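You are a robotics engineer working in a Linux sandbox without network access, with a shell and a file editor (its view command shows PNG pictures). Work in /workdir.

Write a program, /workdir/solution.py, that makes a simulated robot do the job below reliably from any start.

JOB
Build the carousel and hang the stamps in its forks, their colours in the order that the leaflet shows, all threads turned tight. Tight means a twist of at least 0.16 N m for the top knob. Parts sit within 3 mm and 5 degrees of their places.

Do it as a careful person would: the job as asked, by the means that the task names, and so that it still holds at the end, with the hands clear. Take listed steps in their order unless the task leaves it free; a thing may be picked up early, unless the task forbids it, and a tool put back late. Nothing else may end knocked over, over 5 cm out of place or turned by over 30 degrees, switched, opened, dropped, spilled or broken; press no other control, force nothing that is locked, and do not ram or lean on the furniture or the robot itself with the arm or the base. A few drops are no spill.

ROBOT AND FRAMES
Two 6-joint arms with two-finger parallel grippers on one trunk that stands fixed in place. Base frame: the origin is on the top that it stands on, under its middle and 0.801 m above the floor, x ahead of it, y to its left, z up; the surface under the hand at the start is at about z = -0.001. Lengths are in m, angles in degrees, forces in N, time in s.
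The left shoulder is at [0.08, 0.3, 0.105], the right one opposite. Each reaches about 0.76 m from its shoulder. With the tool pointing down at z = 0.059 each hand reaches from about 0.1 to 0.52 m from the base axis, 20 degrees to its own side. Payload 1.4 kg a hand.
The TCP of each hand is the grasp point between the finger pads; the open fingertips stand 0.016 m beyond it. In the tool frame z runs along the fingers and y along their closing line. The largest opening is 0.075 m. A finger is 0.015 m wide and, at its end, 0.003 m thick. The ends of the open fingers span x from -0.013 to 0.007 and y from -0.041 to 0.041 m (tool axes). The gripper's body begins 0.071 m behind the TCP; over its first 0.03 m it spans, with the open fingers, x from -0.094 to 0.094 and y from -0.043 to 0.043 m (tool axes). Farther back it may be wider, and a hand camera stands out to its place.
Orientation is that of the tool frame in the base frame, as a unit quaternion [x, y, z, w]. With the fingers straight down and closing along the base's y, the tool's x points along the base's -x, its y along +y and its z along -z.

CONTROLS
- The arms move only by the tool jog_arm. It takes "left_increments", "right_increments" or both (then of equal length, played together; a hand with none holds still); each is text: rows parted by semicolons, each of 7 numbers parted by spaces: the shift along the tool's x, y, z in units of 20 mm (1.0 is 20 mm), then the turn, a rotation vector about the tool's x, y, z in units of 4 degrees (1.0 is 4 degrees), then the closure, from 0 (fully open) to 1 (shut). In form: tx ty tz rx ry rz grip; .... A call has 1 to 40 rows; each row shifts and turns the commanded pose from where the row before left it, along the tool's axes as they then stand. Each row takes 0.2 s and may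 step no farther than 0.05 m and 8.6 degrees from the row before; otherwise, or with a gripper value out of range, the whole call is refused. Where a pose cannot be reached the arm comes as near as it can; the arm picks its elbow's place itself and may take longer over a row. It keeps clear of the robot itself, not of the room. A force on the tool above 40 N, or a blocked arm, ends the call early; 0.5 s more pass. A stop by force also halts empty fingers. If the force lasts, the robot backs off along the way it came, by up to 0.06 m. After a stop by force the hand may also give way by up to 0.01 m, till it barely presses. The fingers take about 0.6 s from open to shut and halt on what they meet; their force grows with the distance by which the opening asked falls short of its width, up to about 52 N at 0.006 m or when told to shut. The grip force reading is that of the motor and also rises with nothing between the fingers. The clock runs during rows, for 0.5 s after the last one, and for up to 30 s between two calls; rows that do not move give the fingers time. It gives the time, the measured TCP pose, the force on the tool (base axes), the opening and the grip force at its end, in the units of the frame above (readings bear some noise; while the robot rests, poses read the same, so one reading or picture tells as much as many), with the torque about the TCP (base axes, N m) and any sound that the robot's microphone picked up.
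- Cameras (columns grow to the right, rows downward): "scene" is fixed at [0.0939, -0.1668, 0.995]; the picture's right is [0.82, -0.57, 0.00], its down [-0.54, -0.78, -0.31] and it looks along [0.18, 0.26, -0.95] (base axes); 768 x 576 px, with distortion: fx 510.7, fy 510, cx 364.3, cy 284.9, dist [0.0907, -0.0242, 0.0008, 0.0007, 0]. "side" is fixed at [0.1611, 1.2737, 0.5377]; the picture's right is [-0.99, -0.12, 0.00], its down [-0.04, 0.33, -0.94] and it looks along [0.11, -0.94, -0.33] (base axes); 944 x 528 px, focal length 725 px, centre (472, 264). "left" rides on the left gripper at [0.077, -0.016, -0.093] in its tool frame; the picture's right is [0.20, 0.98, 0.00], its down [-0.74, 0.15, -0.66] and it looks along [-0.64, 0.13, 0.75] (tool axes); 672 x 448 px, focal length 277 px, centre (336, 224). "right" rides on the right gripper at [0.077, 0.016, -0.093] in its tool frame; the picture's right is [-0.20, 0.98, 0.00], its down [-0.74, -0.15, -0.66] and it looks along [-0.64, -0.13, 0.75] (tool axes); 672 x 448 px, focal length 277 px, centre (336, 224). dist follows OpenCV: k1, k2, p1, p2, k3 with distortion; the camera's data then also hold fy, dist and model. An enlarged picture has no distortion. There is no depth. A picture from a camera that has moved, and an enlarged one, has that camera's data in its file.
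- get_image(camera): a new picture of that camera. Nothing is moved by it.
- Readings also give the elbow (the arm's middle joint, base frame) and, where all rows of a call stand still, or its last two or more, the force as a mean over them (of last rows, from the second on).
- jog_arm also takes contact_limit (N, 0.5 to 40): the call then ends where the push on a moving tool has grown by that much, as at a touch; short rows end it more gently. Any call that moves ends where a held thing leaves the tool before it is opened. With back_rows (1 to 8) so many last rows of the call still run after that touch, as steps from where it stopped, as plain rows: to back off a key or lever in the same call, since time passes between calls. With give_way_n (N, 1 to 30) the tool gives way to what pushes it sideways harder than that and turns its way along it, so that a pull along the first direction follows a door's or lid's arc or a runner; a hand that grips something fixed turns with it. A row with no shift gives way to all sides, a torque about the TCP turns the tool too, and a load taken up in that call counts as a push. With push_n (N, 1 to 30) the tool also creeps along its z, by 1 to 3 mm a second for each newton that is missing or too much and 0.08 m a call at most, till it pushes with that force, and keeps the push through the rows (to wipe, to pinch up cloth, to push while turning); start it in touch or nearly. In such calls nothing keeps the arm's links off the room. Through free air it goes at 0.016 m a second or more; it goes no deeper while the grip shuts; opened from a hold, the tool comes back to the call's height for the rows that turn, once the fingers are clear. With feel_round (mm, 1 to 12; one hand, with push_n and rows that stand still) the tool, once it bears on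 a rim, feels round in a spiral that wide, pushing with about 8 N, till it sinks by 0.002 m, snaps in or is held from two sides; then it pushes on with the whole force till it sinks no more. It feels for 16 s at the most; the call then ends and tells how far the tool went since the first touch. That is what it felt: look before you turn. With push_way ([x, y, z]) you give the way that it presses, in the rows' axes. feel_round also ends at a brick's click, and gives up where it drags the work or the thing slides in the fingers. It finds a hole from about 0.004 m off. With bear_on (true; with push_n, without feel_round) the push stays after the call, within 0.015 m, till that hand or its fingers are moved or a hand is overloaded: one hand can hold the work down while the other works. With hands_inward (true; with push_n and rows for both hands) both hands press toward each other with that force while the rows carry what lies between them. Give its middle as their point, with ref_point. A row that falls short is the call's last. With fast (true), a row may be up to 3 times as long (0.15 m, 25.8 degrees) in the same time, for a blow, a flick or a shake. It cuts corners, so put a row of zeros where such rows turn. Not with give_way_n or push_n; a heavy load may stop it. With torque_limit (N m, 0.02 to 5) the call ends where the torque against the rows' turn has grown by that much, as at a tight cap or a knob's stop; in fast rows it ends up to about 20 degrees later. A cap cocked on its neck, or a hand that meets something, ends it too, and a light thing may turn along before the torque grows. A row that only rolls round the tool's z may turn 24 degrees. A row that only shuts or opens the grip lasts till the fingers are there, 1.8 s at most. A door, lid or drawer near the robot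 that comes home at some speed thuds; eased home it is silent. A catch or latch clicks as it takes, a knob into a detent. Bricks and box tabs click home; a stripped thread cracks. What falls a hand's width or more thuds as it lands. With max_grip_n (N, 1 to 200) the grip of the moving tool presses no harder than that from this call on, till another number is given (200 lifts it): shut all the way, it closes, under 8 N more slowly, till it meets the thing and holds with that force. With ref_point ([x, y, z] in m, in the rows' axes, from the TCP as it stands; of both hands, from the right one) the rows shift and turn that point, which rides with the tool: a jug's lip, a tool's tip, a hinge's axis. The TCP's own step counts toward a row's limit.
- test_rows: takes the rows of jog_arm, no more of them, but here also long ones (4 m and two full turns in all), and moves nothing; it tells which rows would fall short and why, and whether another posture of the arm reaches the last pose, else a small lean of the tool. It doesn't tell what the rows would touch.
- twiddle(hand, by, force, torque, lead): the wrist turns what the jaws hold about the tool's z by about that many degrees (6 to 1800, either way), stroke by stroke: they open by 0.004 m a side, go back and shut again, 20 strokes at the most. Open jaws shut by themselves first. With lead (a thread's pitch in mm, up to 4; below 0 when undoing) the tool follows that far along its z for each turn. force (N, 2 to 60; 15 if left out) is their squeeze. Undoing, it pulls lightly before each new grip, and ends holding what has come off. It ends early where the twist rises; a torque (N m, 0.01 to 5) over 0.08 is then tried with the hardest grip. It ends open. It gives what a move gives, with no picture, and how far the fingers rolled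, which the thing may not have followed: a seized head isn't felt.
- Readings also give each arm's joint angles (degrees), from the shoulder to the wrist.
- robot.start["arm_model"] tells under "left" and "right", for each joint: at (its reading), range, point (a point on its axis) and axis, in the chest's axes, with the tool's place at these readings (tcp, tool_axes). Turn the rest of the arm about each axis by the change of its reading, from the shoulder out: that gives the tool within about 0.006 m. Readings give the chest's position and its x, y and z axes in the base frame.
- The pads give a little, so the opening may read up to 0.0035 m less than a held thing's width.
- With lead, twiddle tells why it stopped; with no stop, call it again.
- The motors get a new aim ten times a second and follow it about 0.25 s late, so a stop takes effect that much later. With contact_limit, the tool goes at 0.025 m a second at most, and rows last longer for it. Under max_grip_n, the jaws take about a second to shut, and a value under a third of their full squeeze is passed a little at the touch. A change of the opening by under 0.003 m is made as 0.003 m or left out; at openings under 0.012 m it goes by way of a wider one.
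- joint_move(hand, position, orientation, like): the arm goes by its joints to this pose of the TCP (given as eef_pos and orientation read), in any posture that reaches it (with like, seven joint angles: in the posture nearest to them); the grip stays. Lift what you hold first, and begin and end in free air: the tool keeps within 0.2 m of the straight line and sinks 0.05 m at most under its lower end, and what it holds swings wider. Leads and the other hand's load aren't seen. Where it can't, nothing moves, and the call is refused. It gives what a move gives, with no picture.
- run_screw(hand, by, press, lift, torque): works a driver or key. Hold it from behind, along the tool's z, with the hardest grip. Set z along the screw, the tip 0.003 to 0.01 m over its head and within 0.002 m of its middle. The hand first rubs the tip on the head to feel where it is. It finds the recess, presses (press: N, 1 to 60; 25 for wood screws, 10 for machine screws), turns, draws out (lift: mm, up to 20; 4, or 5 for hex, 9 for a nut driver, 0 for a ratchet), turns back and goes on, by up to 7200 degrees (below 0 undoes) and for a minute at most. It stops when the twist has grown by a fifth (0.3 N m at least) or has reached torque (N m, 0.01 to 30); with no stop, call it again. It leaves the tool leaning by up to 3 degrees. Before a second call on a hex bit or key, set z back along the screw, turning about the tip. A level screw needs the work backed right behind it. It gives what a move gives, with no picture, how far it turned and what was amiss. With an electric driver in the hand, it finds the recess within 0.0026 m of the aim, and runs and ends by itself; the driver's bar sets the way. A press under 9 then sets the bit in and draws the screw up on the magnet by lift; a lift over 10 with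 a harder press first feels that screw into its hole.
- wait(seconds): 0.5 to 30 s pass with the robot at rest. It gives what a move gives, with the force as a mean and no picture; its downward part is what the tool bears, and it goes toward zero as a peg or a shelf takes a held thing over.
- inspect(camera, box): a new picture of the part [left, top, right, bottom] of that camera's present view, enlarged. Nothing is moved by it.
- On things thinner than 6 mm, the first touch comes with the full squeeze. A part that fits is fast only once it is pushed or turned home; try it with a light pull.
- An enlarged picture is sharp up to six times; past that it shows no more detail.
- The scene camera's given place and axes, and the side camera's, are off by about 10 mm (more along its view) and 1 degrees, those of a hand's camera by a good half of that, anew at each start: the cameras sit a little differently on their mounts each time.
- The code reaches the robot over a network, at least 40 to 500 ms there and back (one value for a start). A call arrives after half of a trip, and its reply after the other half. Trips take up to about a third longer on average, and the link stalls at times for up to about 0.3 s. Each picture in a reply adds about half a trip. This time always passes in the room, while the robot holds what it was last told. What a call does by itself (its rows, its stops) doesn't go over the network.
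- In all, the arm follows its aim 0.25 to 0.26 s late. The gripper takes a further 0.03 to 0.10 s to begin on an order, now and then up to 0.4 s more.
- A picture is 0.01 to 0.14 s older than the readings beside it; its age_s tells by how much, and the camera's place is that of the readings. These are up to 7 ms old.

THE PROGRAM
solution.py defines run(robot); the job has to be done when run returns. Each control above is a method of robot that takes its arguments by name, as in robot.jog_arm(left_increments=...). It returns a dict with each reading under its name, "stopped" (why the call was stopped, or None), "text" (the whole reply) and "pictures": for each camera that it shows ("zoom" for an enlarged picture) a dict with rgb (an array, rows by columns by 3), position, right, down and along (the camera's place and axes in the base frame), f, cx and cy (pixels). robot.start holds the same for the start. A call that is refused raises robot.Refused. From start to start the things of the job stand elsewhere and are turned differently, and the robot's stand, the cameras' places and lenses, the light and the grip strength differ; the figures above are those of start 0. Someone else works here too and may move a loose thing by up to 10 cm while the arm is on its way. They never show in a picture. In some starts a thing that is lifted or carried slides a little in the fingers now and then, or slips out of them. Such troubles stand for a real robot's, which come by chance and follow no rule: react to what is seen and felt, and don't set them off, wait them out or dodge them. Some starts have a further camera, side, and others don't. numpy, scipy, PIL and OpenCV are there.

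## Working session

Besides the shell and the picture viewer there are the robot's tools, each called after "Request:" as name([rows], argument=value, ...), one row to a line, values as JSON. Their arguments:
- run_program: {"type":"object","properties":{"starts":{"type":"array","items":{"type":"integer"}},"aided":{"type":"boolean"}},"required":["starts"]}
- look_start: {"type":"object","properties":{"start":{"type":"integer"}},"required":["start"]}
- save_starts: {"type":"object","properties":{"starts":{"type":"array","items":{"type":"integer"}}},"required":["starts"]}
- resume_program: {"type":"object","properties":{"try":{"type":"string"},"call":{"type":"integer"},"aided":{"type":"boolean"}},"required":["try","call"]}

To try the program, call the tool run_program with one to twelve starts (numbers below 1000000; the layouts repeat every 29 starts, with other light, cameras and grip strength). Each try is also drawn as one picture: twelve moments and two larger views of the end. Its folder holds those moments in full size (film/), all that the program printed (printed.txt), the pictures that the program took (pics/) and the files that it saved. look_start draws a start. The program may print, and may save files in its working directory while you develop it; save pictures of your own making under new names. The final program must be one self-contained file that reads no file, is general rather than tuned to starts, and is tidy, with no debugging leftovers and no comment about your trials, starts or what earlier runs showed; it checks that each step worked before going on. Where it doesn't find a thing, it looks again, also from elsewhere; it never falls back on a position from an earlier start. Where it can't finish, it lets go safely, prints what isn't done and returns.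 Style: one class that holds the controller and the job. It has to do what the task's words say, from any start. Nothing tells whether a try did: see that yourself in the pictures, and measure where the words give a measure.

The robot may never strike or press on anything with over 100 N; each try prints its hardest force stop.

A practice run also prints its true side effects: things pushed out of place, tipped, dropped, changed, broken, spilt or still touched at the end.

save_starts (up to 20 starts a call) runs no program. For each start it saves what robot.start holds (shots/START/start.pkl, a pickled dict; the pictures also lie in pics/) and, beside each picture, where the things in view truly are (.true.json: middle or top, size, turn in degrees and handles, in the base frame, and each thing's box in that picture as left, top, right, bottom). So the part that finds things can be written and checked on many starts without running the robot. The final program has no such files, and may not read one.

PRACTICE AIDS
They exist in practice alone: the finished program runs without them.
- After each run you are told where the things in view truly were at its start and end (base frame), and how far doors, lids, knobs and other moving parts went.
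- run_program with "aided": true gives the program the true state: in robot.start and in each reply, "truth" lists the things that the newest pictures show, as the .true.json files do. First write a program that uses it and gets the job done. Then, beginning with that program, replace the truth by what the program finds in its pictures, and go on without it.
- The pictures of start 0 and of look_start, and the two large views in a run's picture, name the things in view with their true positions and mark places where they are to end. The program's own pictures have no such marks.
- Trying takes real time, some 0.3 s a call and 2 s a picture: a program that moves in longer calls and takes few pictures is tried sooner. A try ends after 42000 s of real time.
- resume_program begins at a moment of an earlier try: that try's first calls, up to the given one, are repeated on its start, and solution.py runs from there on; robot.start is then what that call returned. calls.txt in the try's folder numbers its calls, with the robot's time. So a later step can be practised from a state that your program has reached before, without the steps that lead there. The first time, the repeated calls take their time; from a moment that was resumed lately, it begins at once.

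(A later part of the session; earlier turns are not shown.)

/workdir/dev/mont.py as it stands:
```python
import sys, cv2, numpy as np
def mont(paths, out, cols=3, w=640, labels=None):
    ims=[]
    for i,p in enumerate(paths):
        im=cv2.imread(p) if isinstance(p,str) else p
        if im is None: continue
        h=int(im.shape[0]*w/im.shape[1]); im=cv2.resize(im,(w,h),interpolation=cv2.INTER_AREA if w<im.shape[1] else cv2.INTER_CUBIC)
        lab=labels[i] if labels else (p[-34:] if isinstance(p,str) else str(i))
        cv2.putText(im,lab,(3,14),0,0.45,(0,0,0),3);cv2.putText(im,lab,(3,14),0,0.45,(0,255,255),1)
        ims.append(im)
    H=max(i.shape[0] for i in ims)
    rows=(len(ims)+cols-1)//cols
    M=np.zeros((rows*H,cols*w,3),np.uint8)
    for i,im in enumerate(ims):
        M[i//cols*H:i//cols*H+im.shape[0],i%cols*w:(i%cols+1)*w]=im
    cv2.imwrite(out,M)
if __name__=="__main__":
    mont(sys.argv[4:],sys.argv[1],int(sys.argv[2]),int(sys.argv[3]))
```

Request:
run_program(starts=[18,21,22,23,24], aided=true)

```text
start 18: the program ran to its end; ended at 1837 s after 1817 calls; force stops 0; side effects: none; picture: runs/048_start18/film.png
truly, at the start (base frame, m): carousel foot middle [0.284, 0.087, 0.096], turned 124.0 degrees; spacer tube middle [0.166, -0.005, 0.026], turned -125.0 degrees; large wheel middle [0.298, -0.118, 0.009], turned -104.0 degrees; office stamp middle [0.405, 0.279, 0.034], turned -180.0 degrees; office stamp middle [0.457, 0.345, 0.034], turned -139.0 degrees; office stamp middle [0.389, 0.434, 0.034], turned -15.0 degrees; office stamp middle [0.334, 0.436, 0.034], turned -104.0 degrees; office stamp middle [0.358, 0.349, 0.034], turned 97.0 degrees; office stamp middle [0.473, 0.123, 0.004], turned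 -136.0 degrees; spacer tube middle [0.243, -0.246, 0.034], turned 131.0 degrees; small wheel middle [0.32, -0.312, 0.009], turned -15.0 degrees; office stamp middle [0.466, 0.403, 0.034], turned -104.0 degrees; office stamp middle [0.303, 0.332, 0.034], turned 107.0 degrees; office stamp middle [0.282, 0.226, 0.034], turned -104.0 degrees; office stamp middle [0.344, 0.285, 0.034], turned -129.0 degrees; top knob middle [0.157, -0.222, 0.017], turned 97.0 degrees
truly, at the end (base frame, m): carousel foot middle [0.289, 0.091, 0.096], turned 85.0 degrees; spacer tube middle [0.289, 0.09, 0.048], turned -133.0 degrees; large wheel middle [0.289, 0.09, 0.091], turned 35.0 degrees; office stamp middle [0.347, 0.131, 0.071], turned 125.0 degrees; office stamp middle [0.284, 0.161, 0.071], turned -175.0 degrees; office stamp middle [0.225, 0.12, 0.071], turned -115.0 degrees; office stamp middle [0.231, 0.049, 0.071], turned -55.0 degrees; office stamp middle [0.295, 0.017, 0.071], turned -175.0 degrees; office stamp middle [0.354, 0.059, 0.071], turned 64.0 degrees; spacer tube middle [0.289, 0.091, 0.134], turned 115.0 degrees; small wheel middle [0.289, 0.09, 0.177], turned -117.0 degrees; office stamp middle [0.271, 0.052, 0.157], turned -25.0 degrees; office stamp middle [0.326, 0.071, 0.157], turned -117.0 degrees; office stamp middle [0.307, 0.127, 0.157], turned 152.0 degrees; office stamp middle [0.254, 0.109, 0.157], turned -118.0 degrees; top knob middle [0.289, 0.091, 0.203], turned 98.0 degrees

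start 21: the program ran to its end; ended at 1576 s after 1385 calls; force stops 0; side effects: none; picture: runs/048_start21/film.png
truly, at the start (base frame, m): carousel foot middle [0.264, 0.206, 0.103], turned -96.0 degrees; spacer tube middle [0.234, -0.144, 0.041], turned 144.0 degrees; large wheel middle [0.352, -0.006, 0.016], turned -91.0 degrees; office stamp middle [0.288, 0.39, 0.041], turned 10.0 degrees; office stamp middle [0.31, 0.502, 0.041], turned -98.0 degrees; office stamp middle [0.359, 0.414, 0.041], turned -138.0 degrees; office stamp middle [0.236, 0.541, 0.041], turned -89.0 degrees; office stamp middle [0.238, 0.397, 0.041], turned -89.0 degrees; office stamp middle [0.398, 0.298, 0.041], turned -98.0 degrees; spacer tube middle [0.283, -0.147, 0.041], turned -176.0 degrees; small wheel middle [0.38, -0.163, 0.016], turned -91.0 degrees; office stamp middle [0.346, 0.56, 0.041], turned -69.0 degrees; office stamp middle [0.237, 0.469, 0.041], turned -89.0 degrees; office stamp middle [0.239, 0.325, 0.041], turned -89.0 degrees; office stamp middle [0.289, 0.455, 0.041], turned 4.0 degrees; top knob middle [0.206, -0.059, 0.016], turned -91.0 degrees
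truly, at the end (base frame, m): carousel foot middle [0.309, 0.185, 0.103], turned -144.0 degrees; spacer tube middle [0.309, 0.184, 0.055], turned 139.0 degrees; large wheel middle [0.309, 0.184, 0.098], turned 108.0 degrees; office stamp middle [0.357, 0.237, 0.078], turned 138.0 degrees; office stamp middle [0.286, 0.251, 0.078], turned -162.0 degrees; office stamp middle [0.239, 0.198, 0.078], turned -102.0 degrees; office stamp middle [0.262, 0.13, 0.078], turned -40.0 degrees; office stamp middle [0.332, 0.117, 0.078], turned 20.0 degrees; office stamp middle [0.379, 0.17, 0.078], turned 79.0 degrees; spacer tube middle [0.309, 0.184, 0.141], turned 157.0 degrees; small wheel middle [0.308, 0.184, 0.184], turned -3.0 degrees; office stamp middle [0.305, 0.143, 0.164], turned -6.0 degrees; office stamp middle [0.349, 0.181, 0.164], turned 87.0 degrees; office stamp middle [0.31, 0.224, 0.164], turned 176.0 degrees; office stamp middle [0.268, 0.187, 0.164], turned -94.0 degrees; top knob middle [0.309, 0.185, 0.21], turned -151.0 degrees

start 22: the program ran to its end; ended at 1904 s after 1531 calls; force stops 0; side effects: none; picture: runs/048_start22/film.png
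truly, at the start (base frame, m): carousel foot middle [0.282, 0.146, 0.098], turned -95.0 degrees; spacer tube middle [0.169, 0.105, 0.029], turned -40.0 degrees; large wheel middle [0.315, -0.039, 0.012], turned -90.0 degrees; office stamp middle [0.312, 0.384, 0.037], turned -91.0 degrees; office stamp middle [0.351, 0.436, 0.037], turned -90.0 degrees; office stamp middle [0.264, 0.477, 0.037], turned -169.0 degrees; office stamp middle [0.215, 0.507, 0.037], turned -90.0 degrees; office stamp middle [0.216, 0.363, 0.037], turned -90.0 degrees; office stamp middle [0.391, 0.246, 0.029], turned -128.0 degrees; spacer tube middle [0.227, -0.203, 0.037], turned 70.0 degrees; small wheel middle [0.317, -0.222, 0.012], turned -176.0 degrees; office stamp middle [0.328, 0.499, 0.037], turned 18.0 degrees; office stamp middle [0.215, 0.435, 0.037], turned -90.0 degrees; office stamp middle [0.216, 0.291, 0.037], turned -90.0 degrees; office stamp middle [0.259, 0.382, 0.037], turned -159.0 degrees; top knob middle [0.194, -0.037, 0.019], turned -165.0 degrees
truly, at the end (base frame, m): carousel foot middle [0.29, 0.154, 0.098], turned -144.0 degrees; spacer tube middle [0.29, 0.154, 0.051], turned -94.0 degrees; large wheel middle [0.29, 0.154, 0.094], turned 91.0 degrees; office stamp middle [0.292, 0.082, 0.074], turned 1.0 degrees; office stamp middle [0.352, 0.12, 0.074], turned 61.0 degrees; office stamp middle [0.351, 0.19, 0.074], turned -60.0 degrees; office stamp middle [0.289, 0.225, 0.074], turned -178.0 degrees; office stamp middle [0.228, 0.188, 0.074], turned -119.0 degrees; office stamp middle [0.229, 0.116, 0.074], turned -57.0 degrees; spacer tube middle [0.29, 0.154, 0.137], turned 108.0 degrees; small wheel middle [0.29, 0.154, 0.18], turned 53.0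 degrees; office stamp middle [0.323, 0.129, 0.16], turned 51.0 degrees; office stamp middle [0.314, 0.187, 0.16], turned 146.0 degrees; office stamp middle [0.257, 0.18, 0.16], turned -130.0 degrees; office stamp middle [0.265, 0.121, 0.16], turned -37.0 degrees; top knob middle [0.29, 0.154, 0.206], turned 126.0 degrees

start 23: the program ran to its end; ended at 1917 s after 2095 calls; force stops 1, the hardest at 48 N; side effects: none; picture: runs/048_start23/film.png
truly, at the start (base frame, m): carousel foot middle [0.308, 0.085, 0.098], turned -161.0 degrees; spacer tube middle [0.137, -0.163, 0.029], turned 157.0 degrees; large wheel middle [0.333, -0.104, 0.012], turned -11.0 degrees; office stamp middle [0.34, 0.293, 0.037], turned -100.0 degrees; office stamp middle [0.406, 0.294, 0.037], turned 91.0 degrees; office stamp middle [0.364, 0.435, 0.037], turned -100.0 degrees; office stamp middle [0.297, 0.446, 0.037], turned -100.0 degrees; office stamp middle [0.294, 0.317, 0.037], turned 104.0 degrees; office stamp middle [0.387, 0.21, 0.037], turned 10.0 degrees; spacer tube middle [0.218, -0.239, 0.037], turned 77.0 degrees; small wheel middle [0.304, -0.268, 0.012], turned -100.0 degrees; office stamp middle [0.431, 0.423, 0.037], turned -100.0 degrees; office stamp middle [0.285, 0.375, 0.037], turned -100.0 degrees; office stamp middle [0.179, 0.236, 0.006], turned -109.0 degrees; office stamp middle [0.382, 0.353, 0.037], turned -88.0 degrees; top knob middle [0.168, -0.05, 0.011], turned 103.0 degrees
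truly, at the end (base frame, m): carousel foot middle [0.31, 0.088, 0.098], turned -166.0 degrees; spacer tube middle [0.31, 0.087, 0.051], turned 176.0 degrees; large wheel middle [0.31, 0.088, 0.094], turned 175.0 degrees; office stamp middle [0.351, 0.145, 0.074], turned 145.0 degrees; office stamp middle [0.28, 0.152, 0.074], turned 26.0 degrees; office stamp middle [0.24, 0.094, 0.074], turned -95.0 degrees; office stamp middle [0.27, 0.029, 0.074], turned -34.0 degrees; office stamp middle [0.34, 0.023, 0.074], turned -156.0 degrees; office stamp middle [0.382, 0.081, 0.074], turned -95.0 degrees; spacer tube middle [0.31, 0.087, 0.137], turned 135.0 degrees; small wheel middle [0.31, 0.088, 0.18], turned 77.0 degrees; office stamp middle [0.319, 0.128, 0.16], turned 168.0 degrees; office stamp middle [0.27, 0.097, 0.16], turned -103.0 degrees; office stamp middle [0.302, 0.048, 0.16], turned 168.0 degrees; office stamp middle [0.35, 0.079, 0.16], turned 78.0 degrees; top knob middle [0.31, 0.088, 0.206], turned 78.0 degrees

start 24: the program ran to its end; ended at 1751 s after 1526 calls; force stops 0; side effects: none; picture: runs/048_start24/film.png
truly, at the start (base frame, m): carousel foot middle [0.365, 0.205, 0.093], turned -88.0 degrees; spacer tube middle [0.203, -0.047, 0.032], turned -123.0 degrees; large wheel middle [0.346, 0.007, 0.007], turned -104.0 degrees; office stamp middle [0.368, 0.415, 0.032], turned -99.0 degrees; office stamp middle [0.446, 0.476, 0.032], turned -99.0 degrees; office stamp middle [0.39, 0.557, 0.032], turned -99.0 degrees; office stamp middle [0.323, 0.568, 0.032], turned -99.0 degrees; office stamp middle [0.431, 0.407, 0.032], turned 2.0 degrees; office stamp middle [0.357, 0.344, 0.032], turned -99.0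 degrees; spacer tube middle [0.238, -0.108, 0.032], turned 161.0 degrees; small wheel middle [0.338, -0.152, 0.007], turned -104.0 degrees; office stamp middle [0.457, 0.547, 0.032], turned -99.0 degrees; office stamp middle [0.311, 0.496, 0.032], turned -99.0 degrees; office stamp middle [0.207, 0.343, 0.001], turned -108.0 degrees; office stamp middle [0.387, 0.468, 0.032], turned -162.0 degrees; top knob middle [0.213, 0.198, 0.007], turned 47.0 degrees
truly, at the end (base frame, m): carousel foot middle [0.369, 0.213, 0.093], turned -142.0 degrees; spacer tube middle [0.369, 0.213, 0.132], turned -130.0 degrees; large wheel middle [0.369, 0.213, 0.089], turned 168.0 degrees; office stamp middle [0.44, 0.199, 0.069], turned 78.0 degrees; office stamp middle [0.417, 0.266, 0.069], turned 138.0 degrees; office stamp middle [0.349, 0.281, 0.069], turned -162.0 degrees; office stamp middle [0.3, 0.228, 0.069], turned -103.0 degrees; office stamp middle [0.322, 0.16, 0.069], turned -42.0 degrees; office stamp middle [0.391, 0.145, 0.069], turned 18.0 degrees; spacer tube middle [0.37, 0.213, 0.046], turned 169.0 degrees; small wheel middle [0.369, 0.213, 0.175], turned -169.0 degrees; office stamp middle [0.362, 0.253, 0.155], turned -170.0 degrees; office stamp middle [0.329, 0.205, 0.155], turned -80.0 degrees; office stamp middle [0.376, 0.173, 0.155], turned 11.0 degrees; office stamp middle [0.409, 0.22, 0.155], turned 100.0 degrees; top knob middle [0.369, 0.213, 0.201], turned -37.0 degrees
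```

```bash
cd /workdir && cp dev/final_046.py solution.py; dev/S $(ls runs | tail -1 | cut -c1-3)
```

```text
== runs/048_start18
  bla:l20 PUT@307 bla:l13 
  <363> Looking again: the black stamp lies askew in the fingers.
   PUT@419 
  <435> Looking again: the black stamp did not stay where it was put.
   bla:l15 PUT@517 tub:r4 lar:l4 blu:l2 gre:l2 bla:r4 ~90blu:r11 yel:l3 ora:l4 ~60gre:r8 red:l4 tub:l1 sma:r1 kno:l3 PUT@1331 kno:r1 pur:l2 whi:l6 ~-90pur:l15 tea:l2 ~-90tea:l14 pin:l2 
  <1805> The carousel is built and filled.
   END n1817 t1837 c226 393 MB
== runs/048_start21
  foo:l2 tub:l4 lar:l4 bla:l2 blu:l3 gre:l5 ~-60bla:l7 red:l4 ora:l7 ~-90red:l9 yel:l5 tub:r1 sma:l2 kno:r6 whi:l2 ~-60whi:l11 pur:l3 ~60whi:l11 ~60whi:l10 pin:l4 ~60pin:l8 tea:l6 
  <1375> The carousel is built and filled.
   END n1385 t1576 c191 365 MB
== runs/048_start22
  tub:r4 lar:l4 red:l2 ora:l3 yel:l5 bla:l8 ~-90ora:l9 gre:l4 ~-60yel:l8 blu:l4 tub:r2 sma:r2 kno:r6 pur:l2 ~60pur:l10 whi:l4 ~90pur:r12 pin:l5 ~60pin:l9 tea:l6 ~60tea:l11 pur:l14 whi:r12 
  <1520> The carousel is built and filled.
   END n1531 t1904 c254 395 MB
== runs/048_start23
  tea:l19 PUT@493 tea:l12 PUT@557 tub:l4 lar:r4 
  <709> Looking again: the large wheel did not go over the rod.
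   blu:l2 bla:l3 gre:l4 ~-90bla:l8 red:l2 ora:l3 ~-90ora:l10 yel:l3 tub:r4 sma:r2 
  <1342> Looking again: the small wheel sticks on the rod.
   kno:r3 PUT@1585 stop@1589(stopped in row 3 (right hand): the force on the tool passed its limit at 48 N (the) 
  <1589> Looking again: the right arm cannot get down to the work top.
   PUT@1621 
  <1631> Looking again: the knob did not stay where it was put.
   kno:l1 pin:l2 tea:l5 ~-90pin:l12 whi:l2 ~-90whi:l11 pur:l2 
  <2084> The carousel is built and filled.
   END n2095 t1917 c328 388 MB
== runs/048_start24
  tea:l15 PUT@431 tea:l15 PUT@495 tub:l3 lar:l4 red:l2 ora:l2 bla:l5 yel:l7 ~-90ora:l9 gre:l3 blu:l9 tub:l0 sma:l1 kno:l2 whi:l2 ~-60whi:l10 pur:l2 ~90whi:l12 pin:l5 ~-90whi:l12 tea:r7 (shows red stamp None [0.65]) (shows black stamp None [0.6]) pur:l2 (shows red stamp None [0.65]) (shows black stamp None [0.6]) 
  <1513> The carousel is built and filled.
   END n1526 t1751 c214 402 MB
```

```bash
cd /workdir && cmp dev/final_046.py solution.py && echo same; dev/R 048_start23 1560 1720 | head -40; echo; dev/FT 048_start23 right 1586 1592; dev/FT 048_start23 right 1621 1632; echo; dev/R 048_start18 280 540; dev/R 048_start18 1290 1400 | head -24
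```

```text
same
[1573 t1135 c185] PICK knob right cost 2.7 grip 23/16 pick 60/30 place 30/30 [160. -47. 14.] [341. -121. 41.] 0
[1577 t1178 c185] see knob [0.55] [2.8 2.4 9. -1.4 -4. 0.]
[1579 t1180 c185] see knob [0.45] [0.3 -0.5 0.4 -0.1 -0.1 -0.2]
[1585 t1187 c185] see knob [0.45] [-1.9 0.5 2.8 -30.7 21.4 -0.6]
[1585 t1187 c185] PUT DOWN knob [341. -121. 41.] 176
[1588 t1190 c186] see knob [0.49] [0.9 0.1 -0.1 1.6 1.6 0.2]
[1589 t1192 c186] STOPPED stopped in row 3 (right hand): the force on the tool passed its limit at 48 N (the readings are from after the
Looking again: the right arm cannot get down to the work top.
[1592 t1198 c187] turn large wheel 0
[1592 t1198 c188] turn small wheel 0
[1621 t1208 c236] PUT DOWN knob [269. -136. 39.] 141
[1624 t1245 c236] see knob [0.46] [0.8 -2.5 -0.4 1.7 1. -1.7]
[1631 t1253 c236] see knob [0.28] [0. 0. 0. 0. 0. 0.]
Looking again: the knob did not stay where it was put.
[1634 t1262 c238] turn large wheel 0
[1634 t1262 c238] turn small wheel 0
[1657 t1273 c242] PICK knob left cost 1.1 grip 23/16 pick -50/40 place -36/40 [261. -131. 25.] [300. 92. 201.] 0
[1662 t1284 c243] see knob [0.84] [3.4 -2.1 7.5 -0.1 0.2 0.]
[1665 t1287 c243] see knob [0.9] [-2.2 -0.2 -0.8 -0.2 0. -0.7]
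[1670 t1293 c243] see knob [0.91] [-0.1 -0.1 0.4 1.8 -1.1 0.1]
[1677 t1307 c245] rod [-1.1 0.7 226.8] lean 1.0 [0.85, 0.82, 0.79, 0.94, 0.77, 0.68]
[1681 t1311 c246] rod [-0.2 0.2 212.] lean 0.6 [0.8, 0.8, 0.8, 0.95, 0.69, 0.68]
[1685 t1317 c246] down 203 True [-0.1, 0.8, 0.4, -0.3]
[1687 t1317 c248] rod [-0.1 0.2 201.9] lean 0.1 [0.76, 0.79, 0.79, 0.87, 0.72, 0.69]
[1690 t1323 c248] onrod [0.84]
[1704 t1348 c249] stroke left 46 120 [0.07] left 7.6 [0.72, 0.75] [-0.3 -0.6 -0.5]
[1712 t1362 c250] stroke left 46 120 [0.11] left 7.4 [0.84, 0.77] [0.2 -0.2 0.]

1587 t1190.4 [0.3498, -0.1253, 0.0499] F[-0.3, 1.1, 3.2] T[-0.09, 0.11, 0.01] w0.0281 [32.7, -15.0, 0.0, 160.8, -30.9, 93.1, -0.6]
1589 t1192.2 [0.3492, -0.1234, 0.0468] F[-2.3, -2.2, 1.7] T[-0.27, 0.5, 0.01] w0.0281 [32.5, -13.9, 0.0, 161.1, -32.1, 92.1, -0.6]
1591 t1198.1 [0.2159, -0.5891, 0.2232] F[-0.8, 1.9, -2.7] T[-0.06, -0.01, -0.03] w0.0281 [-61.5, -0.8, 0.0, 84.4, 68.1, 90.4, 0.3]
1623 t1245.1 [0.2596, -0.1549, 0.0554] F[3.8, 1.2, 1.2] T[-0.01, 0.08, 0.05] w0.0281 [35.4, -20.4, 0.0, 139.0, 33.2, 88.5, -2.1]
1625 t1247.7 [0.268, -0.1428, 0.0253] F[-0.8, -0.9, 7.6] T[-0.02, 0.09, 0.02] w0.0281 [37.8, -15.4, 0.0, 143.5, 22.1, 90.7, -2.3]
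1626 t1248.5 [0.2682, -0.1431, 0.025] F[-2.5, -1.5, 13.8] T[-0.07, 0.17, 0.01] w0.0281 [37.8, -15.4, 0.0, 143.5, 22.1, 90.6, -2.3]
1627 t1249.3 [0.2685, -0.1445, 0.0231] F[-4.9, -1.5, 18.7] T[-0.17, 0.19, -0.03] w0.0281 [37.5, -15.0, 0.0, 143.7, 21.9, 90.6, -2.4]
1628 t1250.2 [0.2685, -0.1444, 0.0218] F[-4.7, -2.8, 21.7] T[-0.18, 0.12, -0.07] w0.0281 [37.5, -15.2, 0.0, 144.2, 21.2, 90.6, -2.4]
1629 t1251.2 [0.267, -0.1462, 0.017] F[-4.1, -2.1, 6.2] T[-0.15, -0.02, -0.03] w0.0389 [37.1, -14.6, 0.0, 144.7, 20.8, 90.1, -2.8]
1630 t1253.4 [0.2614, -0.1499, 0.0559] F[0.4, -0.1, -1.7] T[0.0, -0.03, 0.01] w0.039 [37.2, -19.9, 0.0, 138.8, 32.2, 90.1, -2.7]

[295 t168 c39] PICK black stamp left cost 19.9 grip 10/16 pick -46/40 place 94/40 [447. 141. 16.] [222. 406. 18.] 0
[298 t206 c39] see black stamp [0.73] [3.3 -1.2 0.8 -0.1 -0.3 -0.]
[300 t209 c39] see black stamp [0.7] [0.5 0.4 -0.9 -0. 0. 0.]
[307 t217 c40] see black stamp [0.84] [1.1 -1.1 0.3 -0.1 0.2 0.1]
[307 t217 c40] PUT DOWN black stamp [234. 409. 18.] 88
[310 t225 c40] see black stamp [0.89] [-0.1 -0.2 0.4 0.3 0.1 0.1]
[323 t238 c40] see black stamp [0.85] [-0.8 -0.4 0.9 -0.4 0.3 0.1]
[353 t248 c41] PICK black stamp left cost 13.4 grip 60/16 pick 114/27 place -70/60 [207. 469. 19.] [400. 0. 8.] 0
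[357 t257 c41] see black stamp [0.74] [0.7 -0.9 0.1 0.2 -0.7 0.3]
[359 t259 c41] see black stamp [0.77] [0.3 1.1 0.5 0. 0.3 -0.3]
[363 t264 c41] see black stamp [0.4] [0. 0. 0. 0. 0. 0.]
Looking again: the black stamp lies askew in the fingers.
[419 t279 c48] PUT DOWN black stamp [220. 460. 8.] 0
[422 t289 c48] see black stamp [0.38] [0. 0. 0. 0. 0. 0.]
[435 t302 c48] see black stamp [0.2] [0. 0. 0. 0. 0. 0.]
Looking again: the black stamp did not stay where it was put.
[502 t327 c60] PICK black stamp left cost 15.1 grip 60/16 pick 61/32 place -100/56 [201. 432. 19.] [200. 360. 8.] 0
[506 t339 c60] see black stamp [0.68] [2.7 1.9 -1.8 -0.3 0.2 0.4]
[508 t342 c60] see black stamp [0.59] [0.4 0.2 0.6 -0.5 0.4 0.]
[515 t349 c60] see black stamp [0.66] [0.3 -0.2 0.5 0.3 0.1 1.1]
[517 t349 c60] PUT DOWN black stamp [180. 240. 8.] 0
[520 t354 c60] see black stamp [0.85] [0.1 -0.2 -0.6 -0. -0.6 0.8]
[530 t365 c61] see black stamp [0.8] [-0.4 -0. -4.1 -0.2 0.4 -2.2]
[1317 t1109 c137] PICK knob left cost 3.3 grip 23/16 pick -100/40 place -60/40 [150. -220. 25.] [260. -160. 8.] 0
[1324 t1126 c137] see knob [0.82] [0.3 -1.9 7.6 -0.1 0.3 0.3]
[1326 t1129 c137] see knob [0.86] [0.7 0.6 0.8 -0.1 0.2 0.1]
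[1331 t1134 c137] see knob [0.83] [-0.2 -1. 0.4 -2.1 -0.1 -0.1]
[1331 t1134 c137] PUT DOWN knob [260. -160. 8.] 0
[1334 t1136 c137] see knob [0.88] [0.4 0.6 -0.4 1.6 0.6 -0.2]
[1343 t1146 c137] see knob [0.85] [-1.7 -1.1 1.5 -0.4 0.2 0.1]
[1344 t1148 c138] PICK knob right cost 1.0 grip 23/16 pick 50/40 place 60/40 [259. -165. 34.] [280. 86. 203.] 0
[1351 t1166 c138] see knob [0.84] [-0.9 2.7 -1.5 0.3 0.1 -0.1]
[1355 t1170 c138] see knob [0.9] [0. 0.5 0.2 0.3 0. 0.4]
[1362 t1178 c138] see knob [0.89] [-0.2 0.3 -0.2 -0.4 -0.5 0.2]
[1369 t1192 c140] rod [2.4 -0.7 228.1] lean 0.3 [0.76, 0.79, 0.73, 0.69, 0.64, 0.72]
[1375 t1198 c141] rod [-0. -0.4 210.7] lean 0.4 [0.83, 0.85, 0.74, 0.7, 0.7, 0.7]
[1379 t1204 c141] down 203 True [-0.1, -0.8, -0.8, 2.3]
[1381 t1204 c143] rod [-0.5 0.5 205.7] lean 0.8 [0.79, 0.91, 0.73, 0.73, 0.63, 0.72]
[1384 t1210 c143] onrod [0.82]
[1398 t1235 c144] stroke left 40 105 [0.08] left 7.2 [0.69, 0.77] [0.1 -2.1 -1.3]
```

```bash
cd /workdir && grep "find knob" runs/048_start23/log.txt; a=runs/048_start23/ov; b=runs/048_start18/ov; python3 dev/mont.py dev/m1.png 3 520 $a/1577* $a/1579* $a/1585* $a/1588* $a/1624* $a/1631* $b/0363* $b/0422* $b/0435*
```

```text
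[154 t139 c23] find knob True (array([162.56, -45.37,  16.58]), 0)
[740 t455 c63] find knob True (array([161.93, -44.96,  17.23]), 5)
[1369 t1046 c133] find knob True (array([161.69, -45.1 ,  17.03]), 176)
[1652 t1266 c242] find knob True (array([ 263.59, -133.94,   16.58]), 1)
```

View /workdir/dev/m1.png

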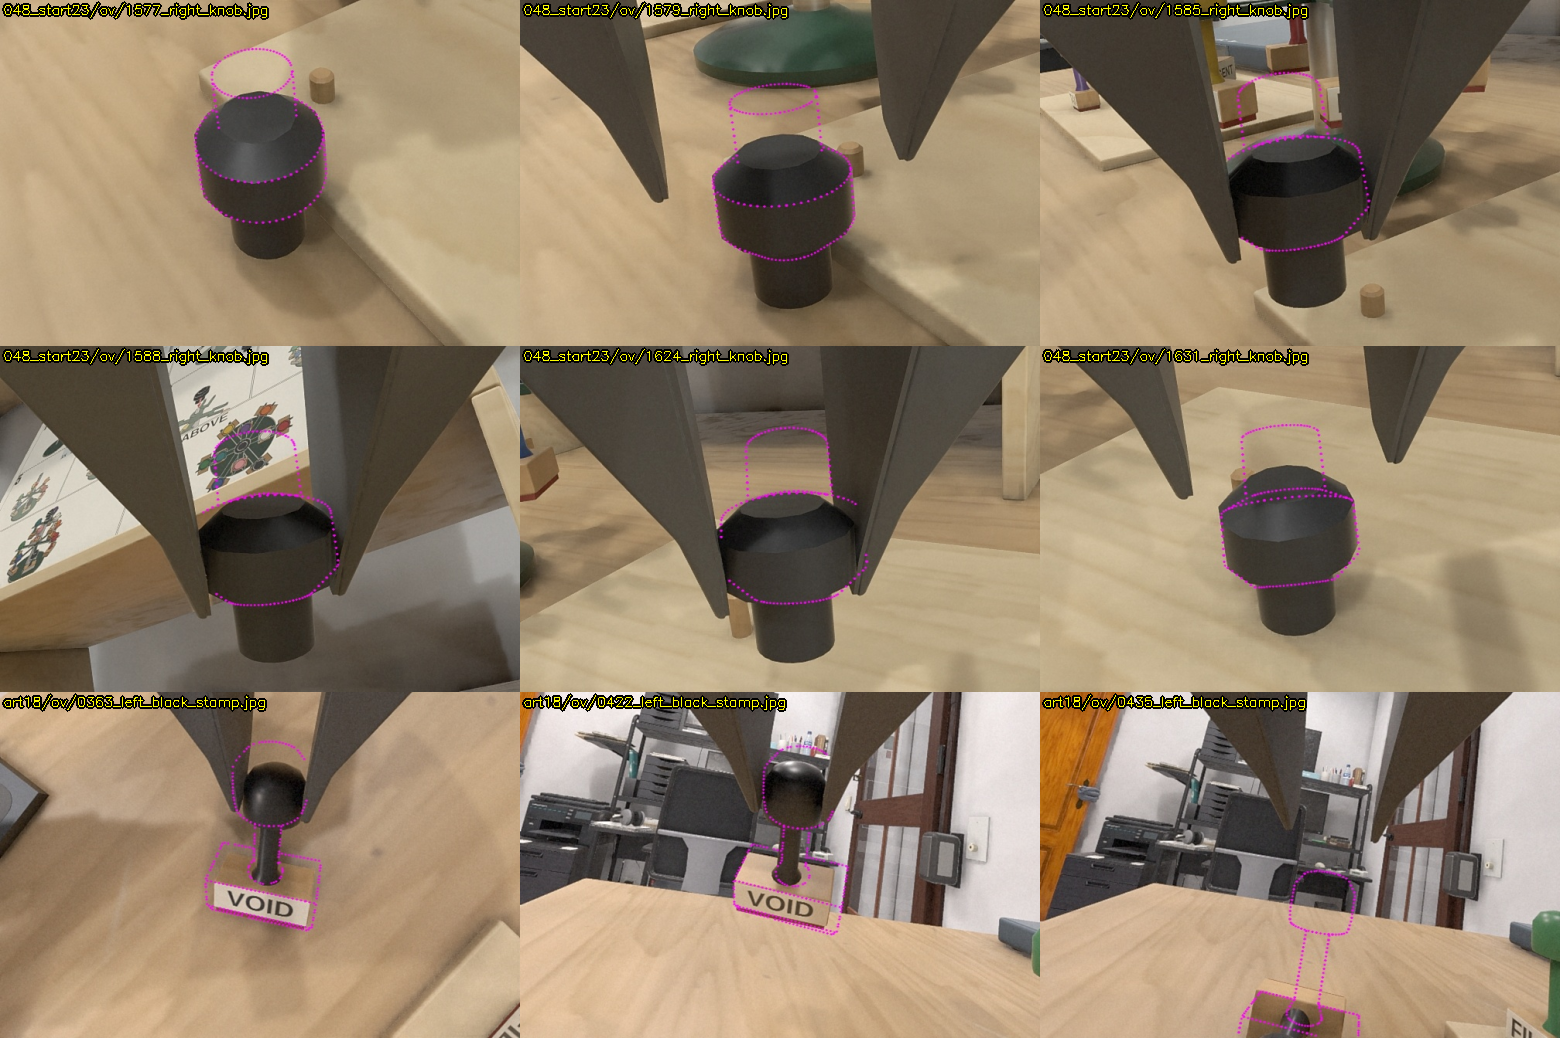

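```bash
cd /workdir && cat src/22_search.py
```

```text
# ------------------------------------------------------------- finding things

def tones_of(rgb):
    return np.log(np.asarray(rgb, np.float32) + 12)


def balanced_tones(view):
    """The view's colours, with the light's strength and cast judged from the wooden top."""
    pixels = view.rgb[::8, ::8].reshape(-1, 3)
    red, green, blue = tones_of(pixels).T
    wooden = (np.abs(red - green - 0.17) < 0.11) & (np.abs(green - blue - 0.3) < 0.13)
    gain = WOOD / np.median(pixels[wooden], 0) if wooden.sum() > 100 else 1
    return tones_of(cv2.GaussianBlur(view.rgb, (0, 0), 0.8) * gain)


def studied(view):
    view.tones, view.edges = balanced_tones(view), {}
    return view


def colour_distance(tones, paint):
    """How unlike a paint the tones are: a squared distance in units of the usual spread."""
    wanted = tones_of(PAINTS[paint])
    grey, chroma = unit(np.ones(3)), hue_of(wanted)
    axes = np.array([grey / 0.7, unit(chroma) / (0.08 + 0.2 * norm(chroma)),
                     np.cross(grey, unit(chroma)) / (0.06 + 0.08 * norm(chroma))], np.float32)
    return np.square((tones - wanted) @ axes.T) @ np.ones(3, np.float32)


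def level_map(view, height, step):
    """A grid of places on a level, and the tones that the view has there."""
    ticks = np.arange(-1.2 * view.radius, 1.2 * view.radius, step)
    middle = on_level(view, project(view, view.aim), height)
    places = middle + np.stack(np.meshgrid(ticks, ticks, 0), -1)[:, :, 0]
    pixels = project(view, places)
    tones = sample(view.tones, pixels)
    tones[~in_frame(view, pixels)] = tones_of(WOOD)
    return places, tones


def uneven_places(view):
    """The places that are perhaps, likely and surely not flat wood.

    At a board's edge both hue and shade change, unlike at a shadow's.
    """
    def slope(image):
        return norm(np.gradient(cv2.GaussianBlur(image, (0, 0), 1.3), axis=(0, 1)), axis=(0, 3))

    places, tones = level_map(view, BOARD / 2, 2 * MM)
    edges = np.minimum(slope(tones) / 0.03, slope(hue_of(tones)) / 0.006)
    other = norm(hue_of(tones - tones_of(WOOD)), axis=2) > 0.17
    unseen = ~in_frame(view, project(view, places))
    return [places[other | unseen | (edges > level)] for level in (1.1, 1.5, 1.9)]


def machines_in(view):
    """Points that cover the large dark things ahead of the robot, taken to be low machines."""
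    places, tones = level_map(view, 0.012, 5 * MM)
    unlike = tones - tones_of(WOOD)
    dark = (norm(hue_of(unlike), axis=2) > 0.25) & (unlike.mean(2) < -0.2) & (places[..., 0] > 0.28)
    solid = cv2.morphologyEx(np.uint8(dark), cv2.MORPH_OPEN, np.ones((7, 3)))
    _, labels = cv2.connectedComponents(solid)
    large = places[(labels > 0) & (np.bincount(labels.ravel())[labels] * (5 * MM) ** 2 > 0.016)]
    return np.vstack([large + rise * UP for rise in (0, 0.008, 0.016)])


def patches(paint, size, tones):
    """How clearly each place of a map is the middle of a round patch of a paint."""
    like = np.exp(-0.5 * colour_distance(tones, paint))
    inner, outer = (cv2.GaussianBlur(like, (0, 0), share * size) for share in (0.55, 1.3))
    return 25 * (inner - outer)


def bores(tones):
    """How clearly each place of a map in millimetres is a tube's end: dark within an even ring."""
    light, radii = tones.mean(2), np.hypot(*np.mgrid[-8:9, -8:9])
    ring = np.uint8(np.abs(radii - 6.55) < 0.75)
    low, high = cv2.erode(light, ring), cv2.dilate(light, ring)
    return (low - cv2.dilate(light, np.uint8(radii < 2.3))) / (high - low + 0.15)


def dowels(tones):
    """How clearly each place of a map in millimetres is a peg: warmer in hue than all round it."""
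    warmth = cv2.GaussianBlur(tones @ np.float32((1, -0.5, -0.5)), (0, 0), 1.6)
    ring = np.uint8(np.abs(np.hypot(*np.mgrid[-10:11, -10:11]) - 9.5) < 0.6)
    return (warmth - cv2.dilate(warmth, ring)) / 0.075


def spots(views, height, step, clearness):
    """The views and the places on a level that stand out in them, the clearest first."""
    found, aims = [], np.array([view.aim[:2] for view in views])
    for own, view in enumerate(views):
        places, tones = level_map(view, height, step)
        levels = clearness(tones)
        peaks = (levels >= cv2.dilate(levels, np.ones((7, 7)))) & (levels > 1)
        for level, place in zip(levels[peaks], places[peaks]):
            distances = norm(aims - place[:2], axis=1)
            if distances[own] < distances.min() + 0.02:
                found.append((level, view, place))
    return [spot[1:] for spot in sorted(found, key=lambda spot: -spot[0])]


@lru_cache(maxsize=None)
def resting_poses(kind, fallen):
    """The poses in which a thing can stand, or lie, on a level top: a list for each of its sides."""
    sides = []
    for axis, angle in KINDS[kind].falls if fallen else [(X, 0)]:
        pose = turn(axis, angle)
        cloud = apply(pose, shape_of(kind).cloud)
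        period = 360 if angle % 180 else KINDS[kind].period or 1
        step = min(12, np.degrees(10 * MM / np.ptp(cloud[:, :2], axis=0).max()))
        sides.append([shift(-cloud[:, 2].min() * UP) @ turn(UP, yaw) @ pose
                      for yaw in np.arange(0, period, step)])
    return sides


def set_down(kind, pose):
    """The pose shifted till the thing touches the level z = 0, with its middle over the origin."""
    shape = shape_of(kind)
    return shift(-np.r_[apply(pose, shape.middle)[:2], apply(pose, shape.cloud)[:, 2].min()]) @ pose


def nearest_rest(kind, pose):
    """The pose into which a thing settles when it is set down."""
    ups = [apply(pose @ turn(UP, yaw), turn(axis, angle)[2, :3]) - pose[:3, 3]
           for axis, angle in [(X, 0)] + KINDS[kind].falls
           for yaw in range(0, 360, KINDS[kind].period or 2)]
    up = max(ups, key=lambda way: way[2])
    return set_down(kind, turn(np.cross(up, UP), np.degrees(np.arccos(min(up[2], 1)))) @ pose)


def grounded(view, kind, pose):
    """The pose, shifted along the line of sight if it lies below the work top or over a board."""
    lowest = apply(pose, shape_of(kind).cloud)[:, 2].min()
    sight = apply(pose, shape_of(kind).middle) - view.eye
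    return shift(sight * (np.clip(lowest, 0, BOARD) - lowest) / sight[2]) @ pose


def propped(kind, match):
    """The best match near a poor one, for a thing that may rest aslant on something."""
    view, middle = match.view, shape_of(kind).middle
    tip = partial(turn, about=apply(match.pose, middle))
    poses = [grounded(view, kind, tip(heading(way), tilt) @ tip(UP, spin) @ match.pose)
             for tilt, way, spin in product((8, 16, 24), range(0, 360, 30), (0, -6, 6))]
    return best_match(view, guise(kind, match.pose), poses, (), [0.006] * 3 + [5] * 3, middle)


def has_sheen(view, pose):
    """Whether the picture shows a lying tube's grey band, ending on all sides, on three in wood."""
    def tone(along, across):
        points = crest + MM * np.array(list(product(along, across))) @ [axis, aside]
        return np.median(sample(view.tones, project(view, points)[None])[0], 0)

    axis, length, width = pose[:3, 2], range(4, 68, 6), range(-3, 4)
    aside = unit(np.cross(axis, view.eye - pose[:3, 3]))
    crest = pose[:3, 3] + 0.009 * unit(np.cross(aside, axis) + UP)
    band = tone(length, width)
    steps = [tone(length, [-9]), tone(length, [9]), tone([-4], width), tone([72], width)] - band
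    contrasts = norm(hue_of(steps), axis=1) + 0.14 * np.abs(steps.mean(1))
    wooden = steps @ unit(hue_of(tones_of(WOOD))) > 0.08
    return bool(norm(hue_of(band)) < 0.16 and contrasts.min() > 0.11 and wooden.sum() > 2)


def has_its_paint(view, thing, pose, screens=()):
    """Whether the picture shows the thing's colour where the pose puts it; None if that is hidden."""
    skin = shape_of(thing.kind).skin[::3]
    points = apply(pose, skin[:, 0])
    front = points = points[(skin[:, 1] @ pose[:3, :3].T * unit(view.eye - points)).sum(1) > 0.4]
    for body, margin in [((thing.kind, pose), -0.12 * MM)] + [(body, MM) for body in screens]:
        points = points[~hidden(points, view.eye, *body, margin)]
    pixels = project(view, points)
    pixels = pixels[in_frame(view, pixels)]
    if len(pixels) < 4 + 0.3 * len(front):
        return None
    if thing.kind in FORKS or thing.kind == "tube":
        return not is_lying(pose) or has_sheen(view, pose)
    tone = np.median(sample(view.tones, pixels[None])[0], 0)
    rivals = STAMP_PAINTS if "stamp" in thing.kind else [thing.paint]
    least = min(colour_distance(tone, paint) for paint in rivals)
    return bool(colour_distance(tone, thing.paint) <= min(least, 12))


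def leads_for(views, thing, fallen):
    """The views and places where a standing, or a fallen, thing may be, the likeliest first."""
    kind = KINDS[thing.kind]
    if thing.kind == "tube" and not fallen:
        return spots(views, TUBE + BOARD / 2, MM, bores)
    step = min(kind.radius / 3, 0.005)
    return spots(views, BOARD / 2 + (0.011 if fallen else kind.spot), step,
                 partial(patches, thing.paint, kind.radius / step))


def search(views, thing, fallen, allowed):
    """The matches for a loose thing in the views, at places that the test allows."""
    kind, shape, found = KINDS[thing.kind], shape_of(thing.kind), []
    leads = [lead for lead in leads_for(views, thing, fallen) if allowed(lead[1])]
    leads, reach = leads[:20 if thing.paint in GREYS else 6], 0.008 + kind.radius / 2
    for (view, place), rests in product(leads, resting_poses(thing.kind, fallen)):
        body, guesses = guise(thing.kind, rests[0]), []
        for rest in rests:
            spot = apply(rest, kind.spot * UP)
            guess = shift(on_level(view, project(view, place), spot[2] + BOARD / 2) - spot) @ rest
            if in_frame(view, project(view, apply(guess, shape.cloud[::9]))).mean() > 0.85:
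                guesses.append(rough_match(view, body, guess, (), reach))
        found += [fine_match(view, body, guess, (), RESTING, shape.middle)
                  for score, guess in sorted(guesses, key=lambda pair: -pair[0])[:2] if score > 0.45]
    return [match for match in found if allowed(apply(match.pose, kind.spot * UP))
            and has_its_paint(match.view, thing, match.pose)]


def close_search(view, thing, allowed):
    """The matches in a close view that rest flat and, if these are poor, those that rest aslant.

    An upright pose is a little favoured, as from above it may look like the one upside down.
    """
    flat = best_first(search([view], thing, False, allowed) + search([view], thing, True, allowed))
    aslant = [propped(thing.kind, match) for match in flat[:6] if flat[0].score < 0.7]
    aslant = [match for match in aslant if has_its_paint(view, thing, match.pose)]
    for match in flat + aslant:
        match.score += 0.05 * (lean(match.pose) < 40)
    return best_first(flat), best_first(aslant)


# -------------------------------------------------------------------- leaflet

def sheet_frame(points):
    """The leaning sheet among the points: x to its right, y up it, z towards the reader."""
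    points = points[(np.abs(points - (0.6, 0, 0.28)) < (0.35, 0.7, 0.17)).all(1)]
    rng, members = np.random.default_rng(0), points[:0]
    for _ in range(400 if len(points) > 30 else 0):
        a, b, c = rng.choice(points, 3, replace=False)
        normal = unit(np.cross(b - a, c - a))
        near = points[np.abs((points - a) @ normal) < 4 * MM]
        if 0.25 < abs(normal[2]) < 0.75 and len(near) > len(members):
            members = near
    if len(members) < 30:
        return None
    frame = shift(np.percentile(members, (3, 97), axis=0).mean(0))
    normal = np.linalg.svd(members - members.mean(0), full_matrices=False)[2][2]
    normal *= np.sign(normal[2])
    right = unit(np.cross(UP, normal))
    frame[:3, :3] = np.c_[right, np.cross(normal, right), normal]
    return shift(normal * (normal @ (members.mean(0) - frame[:3, 3]))) @ frame


def flattened(view, frame, half, step):
    """The tones of a square of the sheet, row 0 lowest, with the paper's colour evened out."""
    ticks = np.arange(-half, half, step)
    grid = np.dstack([*np.meshgrid(ticks, ticks), np.zeros((len(ticks),) * 2)])
    pixels = project(view, apply(frame, grid))
    rgb, shown = sample(view.rgb, pixels).astype(float), in_frame(view, pixels)
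    rgb[~shown] = paper = np.percentile(rgb[shown], 75, axis=0) if shown.any() else PAPER
    return tones_of(rgb * PAPER / paper)


def dark_drawings(view, frame):
    """The frames of the sheet's darkest drawings; the view from above is among them."""
    tones = flattened(view, frame, 0.24, 2 * MM)
    dark = np.exp(-0.25 * colour_distance(tones, "bottle green"))
    blob = cv2.GaussianBlur(dark, (0, 0), 7) - cv2.GaussianBlur(dark, (0, 0), 16)
    rows, columns = np.nonzero((blob >= cv2.dilate(blob, np.ones((25, 25)))) & (blob > 0.02))
    order = np.argsort(-blob[rows, columns])[:5]
    return [frame @ shift((2 * MM * columns[k] - 0.24, 2 * MM * rows[k] - 0.24, 0)) for k in order]


def read_plan(view, frame):
    """Each wheel's colours, anticlockwise, if the drawing there is the view from above."""
    tones = flattened(view, frame, 0.065, 0.5 * MM)
    distances = np.array([colour_distance(tones, paint) for paint in STAMP_PAINTS])
    bright = [paint not in ("black", "white") for paint in STAMP_PAINTS]
    heads = np.max([cv2.GaussianBlur(np.exp(-0.3 * one), (0, 0), 5) for one in distances[bright]], 0)
    middle, reach, best = len(heads) // 2, 26, (0, None)
    for scale in np.arange(0.3, 0.56, 0.01) / (0.5 * MM):
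        rings, sums = [], []
        for name, count in FORKS.items():
            angles = np.radians(np.arange(0, 360, 2).reshape(count, -1).T)
            ring = np.round(scale * FORK_RADIUS[name] * np.dstack([np.sin(angles), np.cos(angles)]))
            rings.append(ring.astype(int) + middle - reach)
            sums.append(np.array([sum(heads[r:r + 2 * reach, c:c + 2 * reach] for r, c in places)
                                  for places in rings[-1]]))
        total = sum(part.max(0) for part in sums)
        at = np.unravel_index(total.argmax(), total.shape)
        if total[at] > best[0]:
            best = total[at], np.vstack([ring[part[:, at[0], at[1]].argmax()] + at
                                         for ring, part in zip(rings, sums)])
    if best[1] is None:
        return None
    costs = np.array([np.median(distances[:, r - 4:r + 5, c - 4:c + 5], (1, 2)) for r, c in best[1]])
    places, paints = linear_sum_assignment(costs)
    if costs[places, paints].max() > 9:
        return None
    names = iter(np.array(list(STAMP_PAINTS))[paints].tolist())
    return {name: [next(names) for _ in range(count)] for name, count in FORKS.items()}


# ------------------------------------------------------------------ obstacles

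def planes_of(corners, pose):
    return np.unique(ConvexHull(apply(pose, corners * MM)).equations.round(6), axis=0)


def robot_fixtures(pose):
    """The arms' bases and the camera's mast."""
    mast = np.vstack([lathe((30, 0), sides=8), lathe((30, 700), sides=8) - 300 * X])
    bases = [block((-41, 41), (-105, 105), (-105, -52)) + arm_base(hand) / MM for hand in SIDE]
    return [planes_of(part, pose) for part in bases + [mast, lathe((55, 0), (50, 70), sides=12)]]


def unexplored_room():
    """The far part of the desk, which the arms keep out of till they know what stands there."""
    return planes_of(block((425, 900), (-1500, 1500), (0, 900)), np.eye(4))


def desk_fixtures(drawing):
    """The leaflet on its riser, the machines beside it and the shelf, from the drawing's frame."""
    edge = apply(drawing, (0.125 - drawing[2, 3]) / drawing[2, 1] * Y)
    pose = shift(edge * (1, 1, 0)) @ turn(UP, bearing(-drawing[:3, 2]))
    sheet = np.array([(x, y, z) for x, z in ((0, 125), (175, 430), (250, 125)) for y in (-120, 310)])
    riser = [block((-29, 250), (-154, 350), (125, 141)), block((-29, 250), (-154, -135), (0, 141)),
             block((-29, 250), (332, 350), (0, 141))]
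    machines = [block((5, 400), (-900, -154), (0, 110)), block((-10, 400), (350, 900), (0, 45))]
    shelf = [block((160, 400), (-900, 900), (0, 500)), block((-30, 400), (-900, 900), (500, 800))]
    return [planes_of(part, pose) for part in [sheet] + riser + machines + shelf]


def distance_to(fixtures, points):
    return np.min([(points @ planes[:, :3].T + planes[:, 3]).max(-1) for planes in fixtures], 0)


def row_of_balls(start, end, radius, count):
    return np.c_[np.linspace(start, end, count), np.full(count, radius)]


@lru_cache(maxsize=64)
def gripper_balls(hand, opening):
    """Balls, as rows of centre and radius, that cover the gripper and its camera."""
    rows = [row_of_balls((0.087, -0.018 * SIDE[hand], -0.104), 0 * X, 0.019, 1),
            row_of_balls((0, 0, -0.125), (0.075, -0.016 * SIDE[hand], -0.108), 0.009, 6),
            row_of_balls((-0.044, 0, -0.105), (-0.044, 0, -0.185), 0.032, 4)]
    for y in (-0.034, -0.012, 0.012, 0.034):
        rows.append(row_of_balls((-0.08, y, -0.077), (-0.006, y, -0.077), 0.018, 5))
    for side in (1, -1):
        cloud = shape_of(side).cloud + side * opening / 2 * Y
        near = cloud[:, 2] > -0.02
        points = np.vstack([thinned(cloud[near], 6 * MM), thinned(cloud[~near], 15 * MM),
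                            cloud[ConvexHull(cloud).vertices]])
        rows.append(np.c_[points, np.full(len(points), -FINGER_LEEWAY)])
    return np.vstack(rows)


def moved_balls(pose, balls):
    return np.c_[apply(pose, balls[:, :3]), balls[:, 3]]


def link_balls(frames):
    """Balls that cover an arm: those of its base and upper arm, and those of the rest."""
    places = frames[:, :3, 3]
    near = [row_of_balls(places[0] - 0.07 * UP, places[1], 0.05, 3),
            row_of_balls(places[1], places[2], 0.042, 8)]
    bend = apply(frames[2], -0.06 * X)
    far = [row_of_balls(bend, places[3], 0.04, 8), row_of_balls(places[3], places[4], 0.038, 3),
           moved_balls(frames[4], row_of_balls(-0.04 * X, -0.072 * X, 0.036, 2))]
    return np.vstack(near), np.vstack(far)
```

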